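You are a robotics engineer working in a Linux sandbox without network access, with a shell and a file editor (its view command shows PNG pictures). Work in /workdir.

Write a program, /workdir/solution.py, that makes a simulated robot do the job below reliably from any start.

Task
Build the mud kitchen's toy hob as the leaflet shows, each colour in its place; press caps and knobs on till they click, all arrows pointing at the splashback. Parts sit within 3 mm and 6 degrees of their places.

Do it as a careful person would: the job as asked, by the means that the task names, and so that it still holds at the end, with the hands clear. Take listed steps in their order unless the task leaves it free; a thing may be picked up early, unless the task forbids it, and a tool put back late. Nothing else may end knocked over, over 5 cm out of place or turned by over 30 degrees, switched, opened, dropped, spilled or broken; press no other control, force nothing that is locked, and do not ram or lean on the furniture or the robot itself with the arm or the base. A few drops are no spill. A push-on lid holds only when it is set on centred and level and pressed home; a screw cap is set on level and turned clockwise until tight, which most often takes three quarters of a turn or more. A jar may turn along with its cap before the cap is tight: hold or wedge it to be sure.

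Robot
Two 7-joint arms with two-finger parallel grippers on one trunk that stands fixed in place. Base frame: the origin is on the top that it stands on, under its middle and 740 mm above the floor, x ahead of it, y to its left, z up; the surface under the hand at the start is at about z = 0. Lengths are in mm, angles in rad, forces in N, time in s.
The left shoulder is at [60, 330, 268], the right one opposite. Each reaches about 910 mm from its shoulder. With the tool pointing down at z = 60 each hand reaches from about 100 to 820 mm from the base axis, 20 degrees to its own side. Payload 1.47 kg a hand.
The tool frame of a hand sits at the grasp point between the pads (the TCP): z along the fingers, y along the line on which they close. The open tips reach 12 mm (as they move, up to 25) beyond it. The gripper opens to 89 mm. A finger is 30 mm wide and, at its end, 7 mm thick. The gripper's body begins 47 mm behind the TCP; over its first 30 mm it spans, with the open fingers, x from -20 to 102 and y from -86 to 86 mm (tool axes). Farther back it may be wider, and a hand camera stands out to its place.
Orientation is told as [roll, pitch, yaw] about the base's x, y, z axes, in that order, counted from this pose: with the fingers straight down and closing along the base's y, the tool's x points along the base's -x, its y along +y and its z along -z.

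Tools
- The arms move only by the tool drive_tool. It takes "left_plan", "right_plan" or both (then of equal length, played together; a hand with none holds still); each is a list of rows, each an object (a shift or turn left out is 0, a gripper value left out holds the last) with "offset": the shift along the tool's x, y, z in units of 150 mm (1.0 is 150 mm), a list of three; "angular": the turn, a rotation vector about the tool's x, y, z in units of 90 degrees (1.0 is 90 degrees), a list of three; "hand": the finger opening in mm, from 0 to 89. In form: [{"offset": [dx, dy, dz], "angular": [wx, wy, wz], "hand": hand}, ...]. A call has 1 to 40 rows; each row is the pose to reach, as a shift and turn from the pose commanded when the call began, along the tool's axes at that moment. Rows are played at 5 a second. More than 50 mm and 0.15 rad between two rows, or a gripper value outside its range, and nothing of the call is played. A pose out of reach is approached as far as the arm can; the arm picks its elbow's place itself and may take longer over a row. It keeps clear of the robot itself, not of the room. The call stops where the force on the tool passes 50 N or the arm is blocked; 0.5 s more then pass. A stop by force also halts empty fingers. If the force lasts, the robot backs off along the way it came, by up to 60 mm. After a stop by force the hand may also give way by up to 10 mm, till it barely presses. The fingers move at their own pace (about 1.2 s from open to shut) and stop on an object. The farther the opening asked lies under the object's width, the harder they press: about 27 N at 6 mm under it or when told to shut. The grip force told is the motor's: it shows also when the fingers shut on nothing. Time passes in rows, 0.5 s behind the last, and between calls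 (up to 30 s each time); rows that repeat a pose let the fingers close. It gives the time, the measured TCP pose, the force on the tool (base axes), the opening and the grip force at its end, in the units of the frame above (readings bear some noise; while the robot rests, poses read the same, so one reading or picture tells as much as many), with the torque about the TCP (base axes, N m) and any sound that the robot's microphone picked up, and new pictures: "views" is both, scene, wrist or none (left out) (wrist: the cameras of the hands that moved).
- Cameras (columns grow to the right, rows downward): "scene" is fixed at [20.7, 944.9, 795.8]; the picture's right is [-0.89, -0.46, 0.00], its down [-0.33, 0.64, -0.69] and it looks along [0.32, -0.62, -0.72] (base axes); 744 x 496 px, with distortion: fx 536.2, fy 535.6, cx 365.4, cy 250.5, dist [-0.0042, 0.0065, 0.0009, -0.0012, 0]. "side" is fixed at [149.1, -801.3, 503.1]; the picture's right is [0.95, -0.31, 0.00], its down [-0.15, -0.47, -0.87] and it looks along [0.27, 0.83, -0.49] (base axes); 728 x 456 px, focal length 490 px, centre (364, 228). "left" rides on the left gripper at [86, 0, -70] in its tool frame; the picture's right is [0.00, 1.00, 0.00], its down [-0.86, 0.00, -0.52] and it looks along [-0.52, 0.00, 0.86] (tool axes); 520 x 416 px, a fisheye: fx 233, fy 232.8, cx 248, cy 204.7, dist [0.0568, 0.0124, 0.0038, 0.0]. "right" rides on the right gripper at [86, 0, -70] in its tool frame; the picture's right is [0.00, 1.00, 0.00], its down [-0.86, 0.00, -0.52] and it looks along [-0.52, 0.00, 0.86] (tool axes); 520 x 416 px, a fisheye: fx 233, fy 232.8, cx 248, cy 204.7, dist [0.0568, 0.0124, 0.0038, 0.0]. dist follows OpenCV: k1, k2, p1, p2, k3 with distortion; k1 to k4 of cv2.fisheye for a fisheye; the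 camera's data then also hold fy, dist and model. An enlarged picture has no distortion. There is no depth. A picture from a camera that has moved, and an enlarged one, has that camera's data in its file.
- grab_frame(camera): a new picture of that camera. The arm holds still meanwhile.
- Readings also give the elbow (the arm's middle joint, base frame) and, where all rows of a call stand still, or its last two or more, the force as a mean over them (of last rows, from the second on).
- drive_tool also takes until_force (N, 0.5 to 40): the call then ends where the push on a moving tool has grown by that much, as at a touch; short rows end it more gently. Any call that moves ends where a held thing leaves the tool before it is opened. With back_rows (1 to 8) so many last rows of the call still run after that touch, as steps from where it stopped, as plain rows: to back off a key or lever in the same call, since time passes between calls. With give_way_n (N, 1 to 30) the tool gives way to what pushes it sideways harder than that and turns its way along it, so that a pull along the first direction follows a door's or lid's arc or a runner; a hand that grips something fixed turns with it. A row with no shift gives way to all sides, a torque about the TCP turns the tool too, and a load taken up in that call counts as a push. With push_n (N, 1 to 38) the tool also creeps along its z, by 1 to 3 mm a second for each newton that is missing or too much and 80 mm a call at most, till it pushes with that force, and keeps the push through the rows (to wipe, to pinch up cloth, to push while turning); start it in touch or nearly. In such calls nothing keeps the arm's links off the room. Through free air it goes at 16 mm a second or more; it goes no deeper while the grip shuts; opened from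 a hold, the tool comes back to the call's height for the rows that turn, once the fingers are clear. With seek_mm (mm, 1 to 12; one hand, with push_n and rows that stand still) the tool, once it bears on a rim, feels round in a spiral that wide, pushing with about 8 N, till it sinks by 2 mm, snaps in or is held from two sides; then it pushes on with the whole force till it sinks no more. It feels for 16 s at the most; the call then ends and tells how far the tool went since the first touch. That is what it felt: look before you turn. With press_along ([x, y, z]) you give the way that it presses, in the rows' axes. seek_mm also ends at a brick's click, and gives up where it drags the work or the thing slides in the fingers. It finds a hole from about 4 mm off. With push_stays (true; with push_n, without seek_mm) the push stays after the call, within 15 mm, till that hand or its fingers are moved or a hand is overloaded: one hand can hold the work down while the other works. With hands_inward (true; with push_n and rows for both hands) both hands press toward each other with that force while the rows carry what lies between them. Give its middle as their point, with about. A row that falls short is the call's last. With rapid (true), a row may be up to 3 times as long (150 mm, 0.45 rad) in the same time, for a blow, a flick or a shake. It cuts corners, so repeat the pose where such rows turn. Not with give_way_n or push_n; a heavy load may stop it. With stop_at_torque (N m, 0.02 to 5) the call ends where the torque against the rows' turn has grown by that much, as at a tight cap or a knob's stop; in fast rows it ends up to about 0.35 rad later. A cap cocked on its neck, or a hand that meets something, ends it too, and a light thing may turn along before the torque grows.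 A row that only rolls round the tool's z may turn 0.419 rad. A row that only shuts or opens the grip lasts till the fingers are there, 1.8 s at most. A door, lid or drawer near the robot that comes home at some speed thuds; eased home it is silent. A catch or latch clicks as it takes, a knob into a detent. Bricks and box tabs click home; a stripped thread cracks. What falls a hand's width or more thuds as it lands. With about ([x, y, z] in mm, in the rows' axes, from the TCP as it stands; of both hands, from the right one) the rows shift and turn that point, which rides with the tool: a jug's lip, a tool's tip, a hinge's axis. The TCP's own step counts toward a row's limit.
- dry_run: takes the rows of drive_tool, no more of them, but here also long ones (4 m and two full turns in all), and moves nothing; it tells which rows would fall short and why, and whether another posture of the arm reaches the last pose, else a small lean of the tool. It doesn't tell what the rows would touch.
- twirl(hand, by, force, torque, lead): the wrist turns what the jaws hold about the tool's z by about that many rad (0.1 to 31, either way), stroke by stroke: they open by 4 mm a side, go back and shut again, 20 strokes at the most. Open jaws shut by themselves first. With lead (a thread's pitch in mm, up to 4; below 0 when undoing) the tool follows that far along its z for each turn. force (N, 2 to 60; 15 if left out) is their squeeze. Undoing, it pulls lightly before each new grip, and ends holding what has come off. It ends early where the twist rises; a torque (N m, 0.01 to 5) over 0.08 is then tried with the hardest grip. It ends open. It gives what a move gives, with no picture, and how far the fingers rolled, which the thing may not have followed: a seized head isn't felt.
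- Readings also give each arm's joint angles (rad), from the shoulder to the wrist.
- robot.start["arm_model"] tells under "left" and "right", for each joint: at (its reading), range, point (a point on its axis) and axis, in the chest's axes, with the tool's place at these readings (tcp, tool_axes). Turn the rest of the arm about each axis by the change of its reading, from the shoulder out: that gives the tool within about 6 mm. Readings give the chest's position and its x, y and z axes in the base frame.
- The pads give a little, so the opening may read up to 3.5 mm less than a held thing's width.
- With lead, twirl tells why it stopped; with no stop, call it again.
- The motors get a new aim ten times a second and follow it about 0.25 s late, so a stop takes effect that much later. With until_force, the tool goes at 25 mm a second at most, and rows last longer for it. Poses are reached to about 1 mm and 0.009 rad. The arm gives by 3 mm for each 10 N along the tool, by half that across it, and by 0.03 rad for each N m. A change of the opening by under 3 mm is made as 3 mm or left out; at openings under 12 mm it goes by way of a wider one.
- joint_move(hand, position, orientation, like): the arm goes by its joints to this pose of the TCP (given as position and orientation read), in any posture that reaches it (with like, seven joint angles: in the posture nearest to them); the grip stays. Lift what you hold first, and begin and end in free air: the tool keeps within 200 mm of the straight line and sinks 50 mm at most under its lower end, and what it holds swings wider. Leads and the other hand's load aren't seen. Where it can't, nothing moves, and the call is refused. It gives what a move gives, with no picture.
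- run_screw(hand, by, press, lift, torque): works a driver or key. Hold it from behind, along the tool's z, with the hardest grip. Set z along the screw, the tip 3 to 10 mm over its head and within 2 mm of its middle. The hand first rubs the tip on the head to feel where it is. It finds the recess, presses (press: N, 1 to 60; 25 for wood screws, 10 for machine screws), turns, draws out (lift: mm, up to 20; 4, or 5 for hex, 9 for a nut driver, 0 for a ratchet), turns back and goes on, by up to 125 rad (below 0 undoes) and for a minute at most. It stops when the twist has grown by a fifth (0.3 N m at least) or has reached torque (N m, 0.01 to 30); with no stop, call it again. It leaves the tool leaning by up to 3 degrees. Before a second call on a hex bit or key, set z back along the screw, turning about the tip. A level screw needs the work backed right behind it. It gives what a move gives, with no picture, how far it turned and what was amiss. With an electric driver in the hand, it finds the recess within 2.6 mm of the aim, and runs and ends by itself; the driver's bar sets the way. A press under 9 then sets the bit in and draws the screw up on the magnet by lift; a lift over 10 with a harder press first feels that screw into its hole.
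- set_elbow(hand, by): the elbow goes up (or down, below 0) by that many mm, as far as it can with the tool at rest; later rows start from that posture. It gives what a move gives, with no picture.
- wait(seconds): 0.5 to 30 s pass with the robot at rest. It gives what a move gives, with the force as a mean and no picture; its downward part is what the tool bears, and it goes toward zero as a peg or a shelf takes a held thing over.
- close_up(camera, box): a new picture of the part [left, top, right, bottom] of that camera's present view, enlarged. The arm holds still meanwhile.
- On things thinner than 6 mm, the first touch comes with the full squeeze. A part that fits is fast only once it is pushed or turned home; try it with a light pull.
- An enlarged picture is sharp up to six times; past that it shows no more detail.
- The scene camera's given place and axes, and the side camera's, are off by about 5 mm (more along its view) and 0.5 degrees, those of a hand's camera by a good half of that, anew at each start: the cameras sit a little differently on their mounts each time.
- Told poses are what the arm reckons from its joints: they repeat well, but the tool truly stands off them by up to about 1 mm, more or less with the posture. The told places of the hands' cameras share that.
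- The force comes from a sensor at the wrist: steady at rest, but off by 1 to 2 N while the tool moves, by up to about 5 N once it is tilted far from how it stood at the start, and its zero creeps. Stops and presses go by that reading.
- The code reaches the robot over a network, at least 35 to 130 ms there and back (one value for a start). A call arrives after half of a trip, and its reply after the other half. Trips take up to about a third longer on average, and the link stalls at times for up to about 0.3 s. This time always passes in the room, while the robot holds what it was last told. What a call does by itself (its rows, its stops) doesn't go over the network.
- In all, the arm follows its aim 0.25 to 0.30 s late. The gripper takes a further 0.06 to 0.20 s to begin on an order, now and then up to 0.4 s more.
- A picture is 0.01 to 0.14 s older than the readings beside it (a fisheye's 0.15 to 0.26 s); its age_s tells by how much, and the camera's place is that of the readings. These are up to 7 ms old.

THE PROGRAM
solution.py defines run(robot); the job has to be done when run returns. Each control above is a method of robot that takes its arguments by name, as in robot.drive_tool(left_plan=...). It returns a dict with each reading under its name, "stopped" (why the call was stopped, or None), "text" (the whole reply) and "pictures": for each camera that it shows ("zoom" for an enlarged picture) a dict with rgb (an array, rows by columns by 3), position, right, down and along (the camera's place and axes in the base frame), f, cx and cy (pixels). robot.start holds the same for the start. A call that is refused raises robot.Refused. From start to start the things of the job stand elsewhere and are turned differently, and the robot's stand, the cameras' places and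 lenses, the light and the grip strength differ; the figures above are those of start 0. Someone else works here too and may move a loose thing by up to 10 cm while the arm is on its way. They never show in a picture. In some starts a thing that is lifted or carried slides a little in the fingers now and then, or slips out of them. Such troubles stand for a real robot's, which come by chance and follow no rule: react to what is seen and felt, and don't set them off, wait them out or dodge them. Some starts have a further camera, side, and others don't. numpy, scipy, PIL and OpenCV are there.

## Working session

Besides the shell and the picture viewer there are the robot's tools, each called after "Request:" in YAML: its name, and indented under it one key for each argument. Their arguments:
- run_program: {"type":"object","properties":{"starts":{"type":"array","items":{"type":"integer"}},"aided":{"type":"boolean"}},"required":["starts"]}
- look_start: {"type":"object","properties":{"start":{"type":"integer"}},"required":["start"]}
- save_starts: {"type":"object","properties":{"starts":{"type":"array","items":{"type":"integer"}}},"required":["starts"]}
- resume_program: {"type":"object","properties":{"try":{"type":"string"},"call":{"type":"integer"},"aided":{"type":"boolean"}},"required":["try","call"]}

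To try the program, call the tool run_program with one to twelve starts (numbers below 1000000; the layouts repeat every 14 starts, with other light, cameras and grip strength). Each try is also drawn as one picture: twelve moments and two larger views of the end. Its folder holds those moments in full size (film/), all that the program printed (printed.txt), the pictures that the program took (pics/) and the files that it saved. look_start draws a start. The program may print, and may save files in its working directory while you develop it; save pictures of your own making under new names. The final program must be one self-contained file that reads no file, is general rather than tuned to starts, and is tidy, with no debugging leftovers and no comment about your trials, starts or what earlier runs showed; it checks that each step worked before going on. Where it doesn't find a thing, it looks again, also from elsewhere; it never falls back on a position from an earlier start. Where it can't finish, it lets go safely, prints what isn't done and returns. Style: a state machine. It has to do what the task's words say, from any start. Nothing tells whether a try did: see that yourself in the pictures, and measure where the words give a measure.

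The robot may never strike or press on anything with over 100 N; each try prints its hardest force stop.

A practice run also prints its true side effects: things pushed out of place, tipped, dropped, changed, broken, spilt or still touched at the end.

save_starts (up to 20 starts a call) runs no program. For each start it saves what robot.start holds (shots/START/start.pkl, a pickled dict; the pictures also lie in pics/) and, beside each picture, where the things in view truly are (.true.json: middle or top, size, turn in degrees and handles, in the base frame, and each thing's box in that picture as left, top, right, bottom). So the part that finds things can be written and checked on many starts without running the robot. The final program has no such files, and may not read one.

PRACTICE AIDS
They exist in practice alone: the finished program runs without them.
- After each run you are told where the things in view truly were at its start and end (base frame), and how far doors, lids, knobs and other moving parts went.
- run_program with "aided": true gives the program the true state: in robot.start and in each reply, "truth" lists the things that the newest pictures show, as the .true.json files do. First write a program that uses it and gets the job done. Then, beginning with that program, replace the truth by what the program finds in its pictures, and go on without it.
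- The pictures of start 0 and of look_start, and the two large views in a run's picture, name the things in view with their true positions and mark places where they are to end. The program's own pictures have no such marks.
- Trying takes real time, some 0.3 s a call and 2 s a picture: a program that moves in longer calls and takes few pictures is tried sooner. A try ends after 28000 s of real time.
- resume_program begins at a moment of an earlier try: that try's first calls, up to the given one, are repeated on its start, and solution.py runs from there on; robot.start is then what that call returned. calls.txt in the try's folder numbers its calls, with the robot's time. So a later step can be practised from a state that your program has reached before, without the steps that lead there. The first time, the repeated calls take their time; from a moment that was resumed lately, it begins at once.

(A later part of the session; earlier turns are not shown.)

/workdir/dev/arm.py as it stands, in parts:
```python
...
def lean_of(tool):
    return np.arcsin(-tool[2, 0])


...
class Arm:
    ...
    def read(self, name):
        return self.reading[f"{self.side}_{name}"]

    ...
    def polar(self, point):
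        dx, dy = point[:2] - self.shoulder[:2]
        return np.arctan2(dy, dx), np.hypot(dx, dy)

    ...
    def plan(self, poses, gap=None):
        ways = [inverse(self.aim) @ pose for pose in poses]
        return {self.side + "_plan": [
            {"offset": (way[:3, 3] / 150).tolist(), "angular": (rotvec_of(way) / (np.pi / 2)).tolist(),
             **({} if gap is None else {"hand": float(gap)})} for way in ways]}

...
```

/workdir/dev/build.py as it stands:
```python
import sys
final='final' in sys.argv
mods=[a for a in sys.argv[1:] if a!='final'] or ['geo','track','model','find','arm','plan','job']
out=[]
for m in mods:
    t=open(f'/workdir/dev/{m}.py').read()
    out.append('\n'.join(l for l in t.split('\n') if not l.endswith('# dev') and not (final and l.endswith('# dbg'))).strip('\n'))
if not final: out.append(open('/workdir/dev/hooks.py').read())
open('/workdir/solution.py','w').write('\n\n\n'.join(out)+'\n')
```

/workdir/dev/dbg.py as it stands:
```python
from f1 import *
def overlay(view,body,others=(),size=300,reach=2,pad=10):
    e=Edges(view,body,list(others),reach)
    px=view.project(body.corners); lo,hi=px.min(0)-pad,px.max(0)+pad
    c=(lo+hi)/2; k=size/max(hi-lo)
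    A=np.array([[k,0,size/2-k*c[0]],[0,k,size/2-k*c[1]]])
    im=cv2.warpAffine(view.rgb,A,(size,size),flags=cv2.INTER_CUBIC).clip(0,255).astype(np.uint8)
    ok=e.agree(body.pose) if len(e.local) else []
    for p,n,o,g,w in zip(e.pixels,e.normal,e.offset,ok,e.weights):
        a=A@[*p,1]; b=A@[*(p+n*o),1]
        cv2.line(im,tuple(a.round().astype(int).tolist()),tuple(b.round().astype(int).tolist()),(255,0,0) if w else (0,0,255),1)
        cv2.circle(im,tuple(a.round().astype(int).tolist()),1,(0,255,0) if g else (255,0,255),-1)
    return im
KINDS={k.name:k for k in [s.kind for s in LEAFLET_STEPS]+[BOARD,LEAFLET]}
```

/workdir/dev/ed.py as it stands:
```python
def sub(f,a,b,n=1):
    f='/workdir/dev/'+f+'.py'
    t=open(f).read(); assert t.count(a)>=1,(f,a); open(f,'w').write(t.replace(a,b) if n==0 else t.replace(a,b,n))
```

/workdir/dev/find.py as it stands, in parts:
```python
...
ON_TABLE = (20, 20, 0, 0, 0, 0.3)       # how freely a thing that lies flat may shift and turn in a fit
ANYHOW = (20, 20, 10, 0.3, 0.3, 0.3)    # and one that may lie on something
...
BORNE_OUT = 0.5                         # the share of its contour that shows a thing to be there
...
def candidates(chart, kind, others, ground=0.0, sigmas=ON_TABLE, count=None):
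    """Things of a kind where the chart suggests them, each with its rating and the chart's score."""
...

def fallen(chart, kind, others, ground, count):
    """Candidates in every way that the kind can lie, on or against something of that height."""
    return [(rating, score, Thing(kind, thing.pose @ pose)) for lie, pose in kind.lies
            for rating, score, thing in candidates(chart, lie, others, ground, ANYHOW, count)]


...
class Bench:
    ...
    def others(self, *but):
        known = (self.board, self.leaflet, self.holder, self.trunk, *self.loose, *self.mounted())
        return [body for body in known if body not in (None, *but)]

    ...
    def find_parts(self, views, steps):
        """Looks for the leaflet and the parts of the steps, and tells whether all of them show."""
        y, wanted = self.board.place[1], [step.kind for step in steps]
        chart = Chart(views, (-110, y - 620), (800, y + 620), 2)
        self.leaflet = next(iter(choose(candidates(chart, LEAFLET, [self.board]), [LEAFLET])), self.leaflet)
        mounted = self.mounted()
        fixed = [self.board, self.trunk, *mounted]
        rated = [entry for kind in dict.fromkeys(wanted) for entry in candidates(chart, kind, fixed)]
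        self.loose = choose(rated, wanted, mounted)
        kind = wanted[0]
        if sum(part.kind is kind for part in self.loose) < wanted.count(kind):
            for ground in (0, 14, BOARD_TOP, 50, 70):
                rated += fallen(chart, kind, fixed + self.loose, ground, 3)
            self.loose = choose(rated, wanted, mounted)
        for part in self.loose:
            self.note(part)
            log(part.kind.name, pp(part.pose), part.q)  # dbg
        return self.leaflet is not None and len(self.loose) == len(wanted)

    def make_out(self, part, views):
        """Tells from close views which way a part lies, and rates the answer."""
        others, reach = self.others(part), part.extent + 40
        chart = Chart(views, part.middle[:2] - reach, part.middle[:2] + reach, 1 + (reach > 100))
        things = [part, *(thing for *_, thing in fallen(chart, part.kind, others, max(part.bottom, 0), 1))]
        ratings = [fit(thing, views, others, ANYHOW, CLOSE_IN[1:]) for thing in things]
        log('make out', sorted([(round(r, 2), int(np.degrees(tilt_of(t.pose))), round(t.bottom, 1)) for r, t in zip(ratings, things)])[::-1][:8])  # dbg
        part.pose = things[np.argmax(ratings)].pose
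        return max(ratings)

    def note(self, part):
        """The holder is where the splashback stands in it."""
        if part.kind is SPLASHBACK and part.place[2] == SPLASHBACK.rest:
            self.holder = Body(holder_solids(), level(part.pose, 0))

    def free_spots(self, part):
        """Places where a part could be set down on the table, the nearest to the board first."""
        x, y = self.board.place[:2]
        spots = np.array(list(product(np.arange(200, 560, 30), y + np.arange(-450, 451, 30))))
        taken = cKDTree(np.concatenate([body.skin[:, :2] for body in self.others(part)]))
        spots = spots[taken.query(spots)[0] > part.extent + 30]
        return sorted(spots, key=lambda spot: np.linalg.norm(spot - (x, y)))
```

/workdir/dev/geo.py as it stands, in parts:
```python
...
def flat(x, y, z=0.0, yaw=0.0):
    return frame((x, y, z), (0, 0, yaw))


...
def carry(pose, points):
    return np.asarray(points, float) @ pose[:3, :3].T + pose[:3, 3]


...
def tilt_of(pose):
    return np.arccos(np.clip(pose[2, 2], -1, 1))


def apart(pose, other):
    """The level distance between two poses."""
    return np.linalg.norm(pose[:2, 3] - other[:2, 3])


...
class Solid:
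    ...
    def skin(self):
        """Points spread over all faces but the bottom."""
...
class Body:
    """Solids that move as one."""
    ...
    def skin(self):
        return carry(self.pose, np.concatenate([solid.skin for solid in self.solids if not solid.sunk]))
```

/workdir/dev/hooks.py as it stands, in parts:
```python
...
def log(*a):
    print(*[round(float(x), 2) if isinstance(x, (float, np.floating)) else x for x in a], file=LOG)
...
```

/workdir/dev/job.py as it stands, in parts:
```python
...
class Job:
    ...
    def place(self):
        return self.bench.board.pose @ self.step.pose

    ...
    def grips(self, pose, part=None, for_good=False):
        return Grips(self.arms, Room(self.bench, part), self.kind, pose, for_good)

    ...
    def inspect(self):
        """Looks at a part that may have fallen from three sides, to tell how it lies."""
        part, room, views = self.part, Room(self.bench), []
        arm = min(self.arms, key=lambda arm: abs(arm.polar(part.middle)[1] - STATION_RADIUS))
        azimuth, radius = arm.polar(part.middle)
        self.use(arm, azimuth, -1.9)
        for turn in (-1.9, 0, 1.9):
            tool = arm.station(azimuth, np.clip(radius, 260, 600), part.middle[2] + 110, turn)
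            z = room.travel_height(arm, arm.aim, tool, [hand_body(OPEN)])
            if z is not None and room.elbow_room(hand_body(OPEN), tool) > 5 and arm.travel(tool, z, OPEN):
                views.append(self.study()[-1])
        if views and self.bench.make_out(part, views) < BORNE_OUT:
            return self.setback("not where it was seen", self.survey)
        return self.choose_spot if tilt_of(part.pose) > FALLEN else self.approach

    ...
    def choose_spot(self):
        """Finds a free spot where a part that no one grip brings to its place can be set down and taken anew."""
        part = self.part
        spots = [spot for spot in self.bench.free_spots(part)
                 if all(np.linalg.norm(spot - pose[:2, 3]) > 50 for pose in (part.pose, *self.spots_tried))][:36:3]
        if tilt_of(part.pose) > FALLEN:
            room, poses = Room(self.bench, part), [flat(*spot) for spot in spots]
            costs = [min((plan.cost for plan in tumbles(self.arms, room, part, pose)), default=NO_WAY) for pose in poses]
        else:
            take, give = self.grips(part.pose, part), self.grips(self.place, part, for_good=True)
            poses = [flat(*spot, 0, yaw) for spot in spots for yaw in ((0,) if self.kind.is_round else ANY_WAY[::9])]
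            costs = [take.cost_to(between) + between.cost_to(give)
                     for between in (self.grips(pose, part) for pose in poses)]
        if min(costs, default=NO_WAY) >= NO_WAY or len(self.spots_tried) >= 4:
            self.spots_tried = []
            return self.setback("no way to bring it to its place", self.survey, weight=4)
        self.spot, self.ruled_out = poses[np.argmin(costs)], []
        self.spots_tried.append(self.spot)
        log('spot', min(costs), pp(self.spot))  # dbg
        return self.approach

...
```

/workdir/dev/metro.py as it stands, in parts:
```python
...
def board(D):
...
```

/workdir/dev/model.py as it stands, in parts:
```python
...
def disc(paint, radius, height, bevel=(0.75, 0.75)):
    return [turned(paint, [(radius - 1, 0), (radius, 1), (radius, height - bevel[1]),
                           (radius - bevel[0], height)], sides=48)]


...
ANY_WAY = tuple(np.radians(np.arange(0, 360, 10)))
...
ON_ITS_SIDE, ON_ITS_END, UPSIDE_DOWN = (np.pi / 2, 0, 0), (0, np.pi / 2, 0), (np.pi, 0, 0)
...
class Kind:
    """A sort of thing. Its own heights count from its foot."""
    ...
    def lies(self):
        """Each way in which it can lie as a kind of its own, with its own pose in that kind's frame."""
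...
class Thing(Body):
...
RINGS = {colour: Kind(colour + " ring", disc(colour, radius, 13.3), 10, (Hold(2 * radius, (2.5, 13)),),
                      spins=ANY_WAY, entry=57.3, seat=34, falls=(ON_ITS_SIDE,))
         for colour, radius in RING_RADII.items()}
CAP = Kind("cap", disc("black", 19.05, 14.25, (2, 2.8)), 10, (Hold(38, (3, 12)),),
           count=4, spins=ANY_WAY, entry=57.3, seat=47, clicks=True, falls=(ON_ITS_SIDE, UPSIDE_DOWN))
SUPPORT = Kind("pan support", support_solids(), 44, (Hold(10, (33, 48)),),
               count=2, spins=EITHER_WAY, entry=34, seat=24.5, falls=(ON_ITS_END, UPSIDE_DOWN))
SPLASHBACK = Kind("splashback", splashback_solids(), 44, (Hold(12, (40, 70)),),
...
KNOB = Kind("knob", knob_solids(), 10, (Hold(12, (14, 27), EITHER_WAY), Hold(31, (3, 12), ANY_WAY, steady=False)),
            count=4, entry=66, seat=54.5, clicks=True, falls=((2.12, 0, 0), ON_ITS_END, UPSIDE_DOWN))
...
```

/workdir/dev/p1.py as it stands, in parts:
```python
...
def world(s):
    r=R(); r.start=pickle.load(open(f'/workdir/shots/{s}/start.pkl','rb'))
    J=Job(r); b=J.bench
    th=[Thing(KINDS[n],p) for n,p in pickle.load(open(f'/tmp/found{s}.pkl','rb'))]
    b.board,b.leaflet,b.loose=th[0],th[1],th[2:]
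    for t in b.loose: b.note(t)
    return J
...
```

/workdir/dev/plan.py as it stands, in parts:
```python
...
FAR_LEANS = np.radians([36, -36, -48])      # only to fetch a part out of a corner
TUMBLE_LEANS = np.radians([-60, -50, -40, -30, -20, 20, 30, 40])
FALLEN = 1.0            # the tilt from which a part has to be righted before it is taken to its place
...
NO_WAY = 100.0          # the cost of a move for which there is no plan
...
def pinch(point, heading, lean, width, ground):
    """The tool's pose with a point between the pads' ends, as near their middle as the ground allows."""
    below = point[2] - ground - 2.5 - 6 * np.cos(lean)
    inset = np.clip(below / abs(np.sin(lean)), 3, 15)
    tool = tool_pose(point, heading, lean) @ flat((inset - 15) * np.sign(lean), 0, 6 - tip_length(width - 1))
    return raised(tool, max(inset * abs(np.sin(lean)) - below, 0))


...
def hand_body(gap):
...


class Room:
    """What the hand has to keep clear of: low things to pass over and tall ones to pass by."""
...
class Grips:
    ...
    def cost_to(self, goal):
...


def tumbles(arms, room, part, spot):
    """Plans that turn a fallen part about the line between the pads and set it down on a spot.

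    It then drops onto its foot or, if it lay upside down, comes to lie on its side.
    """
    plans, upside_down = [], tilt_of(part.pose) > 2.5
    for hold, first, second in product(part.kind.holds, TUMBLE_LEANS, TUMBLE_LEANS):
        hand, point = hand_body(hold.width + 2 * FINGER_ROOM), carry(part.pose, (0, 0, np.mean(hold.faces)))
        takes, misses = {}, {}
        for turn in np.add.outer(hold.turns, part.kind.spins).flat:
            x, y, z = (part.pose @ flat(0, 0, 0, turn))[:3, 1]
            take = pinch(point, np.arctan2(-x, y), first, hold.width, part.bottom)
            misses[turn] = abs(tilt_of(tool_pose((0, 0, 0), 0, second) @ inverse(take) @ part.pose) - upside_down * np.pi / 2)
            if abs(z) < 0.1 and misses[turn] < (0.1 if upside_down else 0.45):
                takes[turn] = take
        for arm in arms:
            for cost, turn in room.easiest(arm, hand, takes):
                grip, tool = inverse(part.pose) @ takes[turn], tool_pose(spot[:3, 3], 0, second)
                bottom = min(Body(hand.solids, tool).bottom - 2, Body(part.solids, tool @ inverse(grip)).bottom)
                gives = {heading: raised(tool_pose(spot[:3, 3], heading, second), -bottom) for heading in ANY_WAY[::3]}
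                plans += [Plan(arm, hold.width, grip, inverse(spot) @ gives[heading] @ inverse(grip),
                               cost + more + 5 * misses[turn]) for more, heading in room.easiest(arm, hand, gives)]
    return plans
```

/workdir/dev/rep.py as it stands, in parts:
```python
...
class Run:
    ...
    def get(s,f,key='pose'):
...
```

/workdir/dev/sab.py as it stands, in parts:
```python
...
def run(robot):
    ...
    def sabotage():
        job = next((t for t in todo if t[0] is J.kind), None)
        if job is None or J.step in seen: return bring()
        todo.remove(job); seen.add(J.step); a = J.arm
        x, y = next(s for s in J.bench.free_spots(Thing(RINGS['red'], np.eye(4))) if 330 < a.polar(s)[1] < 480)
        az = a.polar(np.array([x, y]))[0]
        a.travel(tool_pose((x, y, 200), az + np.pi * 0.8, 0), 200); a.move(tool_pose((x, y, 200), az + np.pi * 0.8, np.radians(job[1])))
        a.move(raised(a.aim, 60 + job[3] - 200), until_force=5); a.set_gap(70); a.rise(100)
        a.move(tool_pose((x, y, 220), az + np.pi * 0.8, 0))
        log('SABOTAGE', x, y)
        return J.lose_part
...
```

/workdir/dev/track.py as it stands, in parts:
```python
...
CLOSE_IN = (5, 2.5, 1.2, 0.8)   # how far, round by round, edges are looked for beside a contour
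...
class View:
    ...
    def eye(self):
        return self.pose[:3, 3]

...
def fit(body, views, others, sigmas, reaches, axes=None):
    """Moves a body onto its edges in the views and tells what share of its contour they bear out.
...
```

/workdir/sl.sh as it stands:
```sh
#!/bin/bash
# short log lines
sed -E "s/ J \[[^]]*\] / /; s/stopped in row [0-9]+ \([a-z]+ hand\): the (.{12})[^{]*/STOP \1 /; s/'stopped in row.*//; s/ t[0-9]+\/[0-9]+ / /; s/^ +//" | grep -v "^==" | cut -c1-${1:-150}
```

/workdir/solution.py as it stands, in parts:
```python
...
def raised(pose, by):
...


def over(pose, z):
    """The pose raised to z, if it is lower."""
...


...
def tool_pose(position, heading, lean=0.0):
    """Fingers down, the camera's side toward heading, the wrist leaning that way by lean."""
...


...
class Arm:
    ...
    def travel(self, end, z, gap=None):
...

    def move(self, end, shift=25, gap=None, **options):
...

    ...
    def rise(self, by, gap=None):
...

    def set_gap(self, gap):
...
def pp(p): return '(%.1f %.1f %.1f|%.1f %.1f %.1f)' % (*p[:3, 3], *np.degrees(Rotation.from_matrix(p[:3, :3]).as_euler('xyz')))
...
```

```bash
cd /workdir; L=runs/021_start11/log.txt; n=$(grep -n SABOTAGE $L | head -1 | cut -d: -f1); sed -n "$n,\$p" $L | grep -v "drive\|joint\|ring\|collar\|^knob\|support\|splash" | ./sl.sh 220 | head -30; ls runs/021_start11/pics | grep zoom | tail -9
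```

```text
SABOTAGE 320.0 -59.91
!!!! it slipped out of the fingers
find board [0.38, 0.41, 0.43, 0.92] (398.8 240.2 0.0|0.0 0.0 -1.5)
cap (309.9 -73.4 0.0|0.0 0.0 -9.2) 0.94
cap (331.1 39.6 0.0|0.0 0.0 2.5) 0.94
cap (167.2 407.1 0.0|0.0 0.0 9.0) 0.88
cap (148.5 128.0 0.0|0.0 0.0 0.7) 0.82
##### cap (331.1 39.6 0.0|0.0 0.0 2.5)
make out [(0.83, 178, -2.9), (0.83, 178, -2.9), (0.83, 178, -3.0), (0.83, 178, -3.0), (0.83, 178, -3.0), (0.83, 1, -1.2), (0.82, 178, -3.0), (0.82, 178, -3.0)]
find board [0.36, 0.39, 0.43, 0.88] (398.8 240.2 0.0|0.0 0.0 -1.5)
cap (166.9 407.3 0.0|0.0 0.0 6.8) 0.92
cap (147.6 127.9 0.0|0.0 0.0 0.6) 0.79
cap (330.3 39.0 0.0|0.0 0.0 8.1) 0.8
cap (309.1 -72.9 0.0|0.0 0.0 -5.1) 0.73
##### cap (330.3 39.0 0.0|0.0 0.0 8.1)
make out [(0.82, 177, -2.8), (0.82, 177, -2.9), (0.82, 177, -2.9), (0.81, 177, -2.8), (0.81, 177, -2.9), (0.81, 177, -2.9), (0.8, 177, -3.0), (0.8, 177, -3.0)]
find board [0.4, 0.4, 0.43, 0.94] (398.8 240.4 0.0|0.0 0.0 -1.6)
cap (166.9 407.8 0.0|0.0 0.0 3.4) 0.91
cap (331.2 39.4 0.0|0.0 0.0 3.7) 0.94
cap (148.5 127.6 0.0|0.0 0.0 -3.0) 0.85
cap (309.9 -73.7 0.0|0.0 0.0 -2.7) 0.92
##### cap (331.2 39.4 0.0|0.0 0.0 3.7)
make out [(0.8, 177, -3.0), (0.8, 177, -3.0), (0.8, 177, -3.1), (0.8, 177, -3.1), (0.8, 177, -3.2), (0.8, 2, -1.3), (0.79, 177, -3.0), (0.79, 177, -3.0)]
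185_zoom.png
188_zoom.json
188_zoom.png
229_zoom.json
229_zoom.png
232_zoom.json
232_zoom.png
236_zoom.json
236_zoom.png
```

```bash
cd /workdir/dev && cat > p3.py <<'E'
from p1 import *
J=world(11); B=J.bench
for kind in (CAP,KNOB,SUPPORT,RINGS['red']):
  for lie,pose in kind.lies[1:]:
    part=next(p for p in B.loose if p.kind is kind); old=part.pose
    part.pose=flat(*(old[:2,3] if kind is SUPPORT else (310,-73)),0,0.7)@pose; J.part=part; t0=time.time()
    spot=flat(*B.free_spots(part)[0])
    P=sorted(tumbles(J.arms,Room(B,part),part,spot),key=lambda p:p.cost)
    print(kind.name,round(np.degrees(tilt_of(pose))),len(P),'%.1fs'%(time.time()-t0),[(p.arm.side[0],p.width,round(np.degrees(lean_of(part.pose@p.grip))),round(np.degrees(lean_of(p.spin@p.grip))),round(np.degrees(tilt_of(p.spin))),round(Body(kind.solids,p.spin).bottom,1),round(p.cost,1)) for p in P[:1]])
    part.pose=old
for l in TUMBLE_LEANS:
    t=pinch(np.array([300,0,6.75]),0,l,38,0); print(round(np.degrees(l)),t[:3,3].round(1),round(Body(hand_body(50).solids,t).bottom,1),end='; ')
E
python3 p3.py
```

```text
cap 90 5 1.2s [('r', 38, 20, -60, 10, 6.8, 5.7)]
cap 180 29 1.8s [('r', 38, 30, -60, 90, 8.7, 5.0)]
knob 121 0 0.5s []
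knob 90 41 1.4s [('r', 12, 20, -60, 10, 0.0, 5.4)]
knob 180 29 1.8s [('r', 31, 30, -60, 90, 2.1, 4.9)]Traceback (most recent call last):
  File "/workdir/dev/p3.py", line 7, in <module>
    spot=flat(*B.free_spots(part)[0])
               ~~~~~~~~~~~~~~~~~~^^^
IndexError: list index out of range
```

```bash
cd /workdir/dev && python3 - <<'E'
from ed import sub
sub('model','''seat=24.5, falls=(ON_ITS_END, UPSIDE_DOWN))''','''seat=24.5)''')
sub('plan','''np.radians([-60, -50, -40, -30, -20, 20, 30, 40])''','''np.radians([-66, -55, -45, -35, -20, 24, 35, 42])''')
sub('plan','''(0.1 if upside_down else 0.45)''','''(0.1 if upside_down else 0.6)''')
t=open('find.py').read()
a=t.index('    def free_spots(')
t=t[:a]+'''    def free_spots(self, part):
        """Poses in which a part could be set down on the table, the nearest to the board first."""
        taken = cKDTree(np.concatenate([body.skin[:, :2] for body in self.others(part)]))
        footprint = Body(part.solids, np.eye(4)).skin
        spots = [flat(x, self.board.place[1] + y, 0, yaw) for x in range(200, 560, 30) for y in range(-450, 451, 30)
                 for yaw in ((0,) if part.kind.is_round else ANY_WAY[::9])]
        return sorted((spot for spot in spots if taken.query(carry(spot, footprint)[:, :2])[0].min() > 30),
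                      key=lambda spot: apart(spot, self.board.pose))
'''
a=t.index('        things = [part, *(thing'); b=t.index('    def note(self')
t=t[:a]+'''        ground, trials = max(part.bottom, 0), []
        for sigmas, z, handicap in ((ON_TABLE, 0, 0), (ANYHOW, ground, 0.15)):
            for *_, thing in fallen(chart, part.kind, others, z, sigmas, 1):
                rating = fit(thing, views, others, sigmas, CLOSE_IN[1:], flat(*thing.middle))
                trials.append((rating - handicap - (thing.bottom < -2.5), thing))
        log('make out', sorted({(round(r, 2), int(np.degrees(tilt_of(t.pose))), round(t.bottom)) for r, t in trials})[::-1][:12])  # dbg
        rating, best = max(trials, key=lambda trial: trial[0], default=(0, part))
        part.pose = best.pose
        return rating > BORNE_OUT - 0.15

'''+t[b:]
open('find.py','w').write(t)
sub('find','''def fallen(chart, kind, others, ground, count):''','''def fallen(chart, kind, others, ground, sigmas, count):''')
sub('find','''candidates(chart, lie, others, ground, ANYHOW, count)''','''candidates(chart, lie, others, ground, sigmas, count)''')
sub('find','''fallen(chart, kind, fixed + self.loose, ground, 3)''','''fallen(chart, kind, fixed + self.loose, ground, ANYHOW, 3)''')
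sub('find','''which way a part lies, and rates the answer."""''','''which way a part lies, rather flat on the table than not, and whether it shows."""''')
sub('job','''        if views and self.bench.make_out(part, views) < BORNE_OUT:''','''        if views and not self.bench.make_out(part, views):''')
t=open('job.py').read()
a=t.index('        spots = [spot for spot in self.bench.free_spots(part)'); b=t.index('        if min(costs, default=NO_WAY)')
t=t[:a]+'''        spots = [spot for spot in self.bench.free_spots(part) if all(apart(spot, tried) > 50 for tried in self.spots_tried)]
        spots = spots[:150:2 * min(len(spots) // 40, 3) + 1]
        if tilt_of(part.pose) > FALLEN:
            room = Room(self.bench, part)
            costs = [min((plan.cost for plan in tumbles(self.arms, room, part, spot)), default=NO_WAY) for spot in spots]
        else:
            take, give = self.grips(part.pose, part), self.grips(self.place, part, for_good=True)
            costs = [take.cost_to(between) + between.cost_to(give)
                     for between in (self.grips(spot, part) for spot in spots)]
'''+t[b:]
t=t.replace('self.spot, self.ruled_out = poses[np.argmin(costs)], []','self.spot, self.ruled_out = spots[np.argmin(costs)], []')
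open('job.py','w').write(t)
sub('p3','''(CAP,KNOB,SUPPORT,RINGS['red'])''','''(KNOB,RINGS['red'])''')
sub('p3','''flat(*B.free_spots(part)[0])''','''B.free_spots(part)[0]''')
sub('sab','''x, y = next(s for s in J.bench.free_spots(Thing(RINGS['red'], np.eye(4))) if 330 < a.polar(s)[1] < 480)''','''x, y = next(s[:2, 3] for s in J.bench.free_spots(Thing(Kind('x', disc('red', 50, 10), 0, spins=ANY_WAY), np.eye(4))) if 330 < a.polar(s[:2, 3])[1] < 520)''')
E
python3 p3.py; cat > m11.py <<'E'
from rep import *
import find
from p1 import world
find.log=print
R=Run(sys.argv[1]); B=world(11).bench; seen=set()
for f in R.fits:
    if f['who'] in('make_out','<listcomp>') and f['views'][0][0] not in seen:
        seen.add(f['views'][0][0]); b,vs,o=R.get(f,'before'); B.board=o[0]; B.loose=o[2:]
        B.make_out(b,vs)
E
python3 m11.py 021
```

```text
knob 121 2 1.8s [('r', 31, 24, -66, 31, 3.8, 9.4)]
knob 90 70 2.4s [('r', 12, 24, -55, 11, 0.0, 5.5)]
knob 180 50 3.1s [('r', 31, 35, -55, 90, 1.7, 5.0)]
red ring 90 9 0.7s [('l', 58.0, 24, -45, 21, 0.0, 6.6)]
-66 [288.2   0.   26.1] 3.0; -55 [292.    0.   28.7] 3.3; -45 [295.6   0.   30.2] 3.4; -35 [299.4   0.   30.9] 3.6; -20 [305.    0.   30.4] 3.8; 24 [296.4   0.   30.7] 3.7; 35 [300.6   0.   30.9] 3.6; 42 [303.3   0.   30.5] 3.5; make out [(0.75, 0, 0), (0.66, 1, -1), (0.35, 179, 0), (0.34, 180, 0), (0.33, 180, 0), (0.33, 179, 0), (0.32, 179, 0), (0.1, 89, 0), (0.08, 89, 0), (0.07, 89, 0), (0.06, 89, 0), (0.05, 89, 0)]
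make out [(0.78, 0, 0), (0.63, 2, -1), (0.47, 180, 0), (0.45, 179, 0), (0.44, 180, 0), (0.44, 179, 0), (0.43, 179, 0), (0.41, 180, 0), (0.11, 89, 0), (0.06, 89, 0), (0.05, 89, 0), (0.04, 89, 0)]
make out [(0.75, 0, 0), (0.65, 2, -1), (0.38, 179, 0), (0.37, 180, 0), (0.36, 180, 0), (0.36, 179, 0), (0.35, 179, 0), (0.34, 179, 0), (0.33, 179, 0), (0.09, 89, 0), (0.08, 89, 0), (0.07, 89, 0)]
```

```bash
cd /workdir/dev && python3 - <<'E'
from ed import sub
sub('job','''spots[:150:2 * min(len(spots) // 40, 3) + 1]''','''spots[:150:7] if len(spots) > 40 else spots''')
sub('sab','''[(KNOB, -85, 0, 70), (KNOB, -85, 1, 40), (CAP, -85, 2, 25), (CAP, -88, 0, 25)]''','''[(KNOB, -85, 0, 30), (KNOB, -120, 1, 140), (CAP, -120, 2, 140), (CAP, -90, 0, 0)]''')
sub('sab','''        a.travel(tool_pose((x, y, 200), az + np.pi * 0.8, 0), 200); a.move(tool_pose((x, y, 200), az + np.pi * 0.8, np.radians(job[1])))
        a.move(raised(a.aim, 60 + job[3] - 200), until_force=5); a.set_gap(70); a.rise(100)
        a.move(tool_pose((x, y, 220), az + np.pi * 0.8, 0))
        log('SABOTAGE', x, y)''','''        h = az + a.outward * np.pi / 2
        a.travel(tool_pose((x, y, 260), h, 0), 260); a.move(tool_pose((x, y, 260), h, np.radians(job[1])))
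        a.move(raised(a.aim, 60 + job[3] - 260), until_force=5); log('SABOTAGE', x, y, pp(a.pose @ J.held)); a.set_gap(70); a.move(over(a.aim, 260))
        a.move(tool_pose((x, y, 260), h, 0))''')
E
cd ..; python3 dev/build.py && cat dev/sab.py >> solution.py
```

```text
(no output)
```

Request:
run_program:
  starts: [0]
  aided: true

```text
start 0: the program crashed; ended at 118 s after 64 calls; force stops 0; side effects: hob cap3 is still touched; picture: runs/022_start0/film.png
truly, at the start (base frame, mm): toy hob board middle [398.0, 143.0, 33.0], turned -89.0 degrees; red burner ring middle [515.0, -74.0, 7.0], turned -99.0 degrees; blue burner ring middle [587.0, 360.0, 7.0], turned 123.0 degrees; yellow burner ring middle [316.0, 686.0, 7.0], turned 176.0 degrees; green burner ring middle [258.0, -141.0, 7.0], turned 122.0 degrees; black pan support middle [450.0, 485.0, 24.0], turned -91.0 degrees; black pan support middle [403.0, -193.0, 24.0], turned -91.0 degrees; white knob panel middle [391.0, 583.0, 6.0], turned 1.0 degrees; red knob collar middle [195.0, -345.0, 4.0], turned -157.0 degrees; blue knob collar middle [92.0, 432.0, 4.0], turned 141.0 degrees; yellow knob collar middle [225.0, 445.0, 4.0], turned 143.0 degrees; green knob collar middle [123.0, -59.0, 4.0], turned 145.0 degrees; teal splashback middle [454.0, -337.0, 41.0], turned 17.0 degrees; black burner cap middle [208.0, 237.0, 7.0], turned -101.0 degrees; black burner cap middle [209.0, 42.0, 7.0], turned -87.0 degrees; black burner cap middle [310.0, -57.0, 7.0], turned -96.0 degrees
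truly, at the end (base frame, mm): toy hob board middle [398.0, 143.0, 33.0], turned -89.0 degrees; red burner ring middle [515.0, -74.0, 7.0], turned -99.0 degrees; blue burner ring middle [587.0, 360.0, 7.0], turned 123.0 degrees; yellow burner ring middle [316.0, 686.0, 7.0], turned 176.0 degrees; green burner ring middle [258.0, -141.0, 7.0], turned 122.0 degrees; black pan support middle [450.0, 485.0, 24.0], turned -91.0 degrees; black pan support middle [403.0, -193.0, 24.0], turned -91.0 degrees; white knob panel middle [391.0, 583.0, 6.0], turned 1.0 degrees; red knob collar middle [195.0, -345.0, 4.0], turned -157.0 degrees; blue knob collar middle [92.0, 432.0, 4.0], turned 141.0 degrees; yellow knob collar middle [225.0, 445.0, 4.0], turned 143.0 degrees; green knob collar middle [123.0, -59.0, 4.0], turned 145.0 degrees; teal splashback middle [454.0, -337.0, 41.0], turned 17.0 degrees; black burner cap middle [208.0, 237.0, 7.0], turned -101.0 degrees; black burner cap middle [209.0, 42.0, 7.0], turned -87.0 degrees; black burner cap middle [310.0, -57.0, 7.0], turned -96.0 degrees
Traceback (most recent call last):
  File "solution.py", line 1840, in run
    J.run()
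    ~~~~~^^
  File "solution.py", line 1276, in run
    state = state()
  File "solution.py", line 1831, in sabotage
    x, y = next(s[:2, 3] for s in J.bench.free_spots(Thing(Kind('x', disc('red', 50, 10), 0, spins=ANY_WAY), np.eye(4))) if 330 < a.polar(s[:2, 3])[1] < 520)
           ~~~~^^^^^^^^^^^^^^^^^^^^^^^^^^^^^^^^^^^^^^^^^^^^^^^^^^^^^^^^^^^^^^^^^^^^^^^^^^^^^^^^^^^^^^^^^^^^^^^^^^^^^^^^^^^^^^^^^^^^^^^^^^^^^^^^^^^^^^^^^^^^^^
StopIteration
```

```bash
cd /workdir && cat > brief.sh <<'E'
#!/bin/bash
# high-level lines of a log
grep -E "^(SABOT|make out|!!!!|#####|plan|spot|look|check|pressed|refused)|short by" $1 | grep -v " dry " | cut -c1-${2:-125}
E
chmod +x brief.sh; ./brief.sh runs/022_start0/log.txt | head -70
```

```text
##### cap (342.1 382.9 0.0|0.0 0.0 -6.1)
plan left lean -0.0 turns -86.7 0.85 0.74 3
look 0.95 (341.3 383.1 0.0|0.0 0.0 -6.1) (-0.8 0.2 0.0|0.0 0.0 -0.0)
```

```bash
cd /workdir && ls && wc -l dev/*.py && cat dev/sab.py && cat dev/build.py
```

```text
brief.sh
dev
lg.sh
mont.py
pics
runs
shots
sl.sh
solution.py
start0
sum.sh
   196 dev/arm.py
    95 dev/arm0.py
     9 dev/build.py
    11 dev/data.py
    14 dev/dbg.py
    38 dev/e1.py
    21 dev/e2.py
    20 dev/e3.py
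    14 dev/e4.py
     8 dev/e5.py
    22 dev/e6.py
    23 dev/e7.py
     3 dev/ed.py
    32 dev/f0.py
    17 dev/f1.py
    26 dev/f2.py
   232 dev/find.py
   186 dev/geo.py
    46 dev/hooks.py
   532 dev/job.py
    20 dev/kin0.py
     0 dev/kit.py
    10 dev/m10.py
     9 dev/m11.py
    11 dev/m7.py
    13 dev/m8.py
    31 dev/m9.py
    72 dev/metro.py
    27 dev/metro2.py
    26 dev/metro3.py
    25 dev/metro4.py
    13 dev/metro5.py
    30 dev/metro6.py
   214 dev/model.py
    44 dev/p1.py
    14 dev/p2.py
    12 dev/p3.py
   167 dev/plan.py
    22 dev/rep.py
    23 dev/sab.py
   235 dev/track.py
    15 dev/util.py
    12 dev/v1.py
    15 dev/v2.py
    38 dev/x0.py
  2643 total
# test harness: a short leaflet, and parts dropped on purpose
SAB = {0: [(KNOB, -85, 0, 30), (KNOB, -120, 1, 140), (CAP, -120, 2, 140), (CAP, -90, 0, 0)]}
def run(robot):
    J = Job(Spy(robot)); todo = list(SAB[0])
    J.steps = [s for s in LEAFLET_STEPS if s.kind is CAP][:2] + [s for s in LEAFLET_STEPS if s.kind is KNOB][:2]
    every = list(LEAFLET_STEPS); find_parts = J.bench.find_parts
    J.bench.find_parts = lambda v, steps: find_parts(v, steps + [s for s in every if s not in steps and s not in J.bench.done])
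    J.step = J.steps[0]; bring = J.bring; seen = set()
    approach = J.approach
    def sabotage():
        job = next((t for t in todo if t[0] is J.kind), None)
        if job is None or J.step in seen: return bring()
        todo.remove(job); seen.add(J.step); a = J.arm
        x, y = next(s[:2, 3] for s in J.bench.free_spots(Thing(Kind('x', disc('red', 50, 10), 0, spins=ANY_WAY), np.eye(4))) if 330 < a.polar(s[:2, 3])[1] < 520)
        az = a.polar(np.array([x, y]))[0]
        h = az + a.outward * np.pi / 2
        a.travel(tool_pose((x, y, 260), h, 0), 260); a.move(tool_pose((x, y, 260), h, np.radians(job[1])))
        a.move(raised(a.aim, 60 + job[3] - 260), until_force=5); log('SABOTAGE', x, y, pp(a.pose @ J.held)); a.set_gap(70); a.move(over(a.aim, 260))
        a.move(tool_pose((x, y, 260), h, 0))
        return J.lose_part
    sabotage.__name__ = 'bring'
    J.bring = sabotage
    J.run()
import sys
final='final' in sys.argv
mods=[a for a in sys.argv[1:] if a!='final'] or ['geo','track','model','find','arm','plan','job']
out=[]
for m in mods:
    t=open(f'/workdir/dev/{m}.py').read()
    out.append('\n'.join(l for l in t.split('\n') if not l.endswith('# dev') and not (final and l.endswith('# dbg'))).strip('\n'))
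if not final: out.append(open('/workdir/dev/hooks.py').read())
open('/workdir/solution.py','w').write('\n\n\n'.join(out)+'\n')
```

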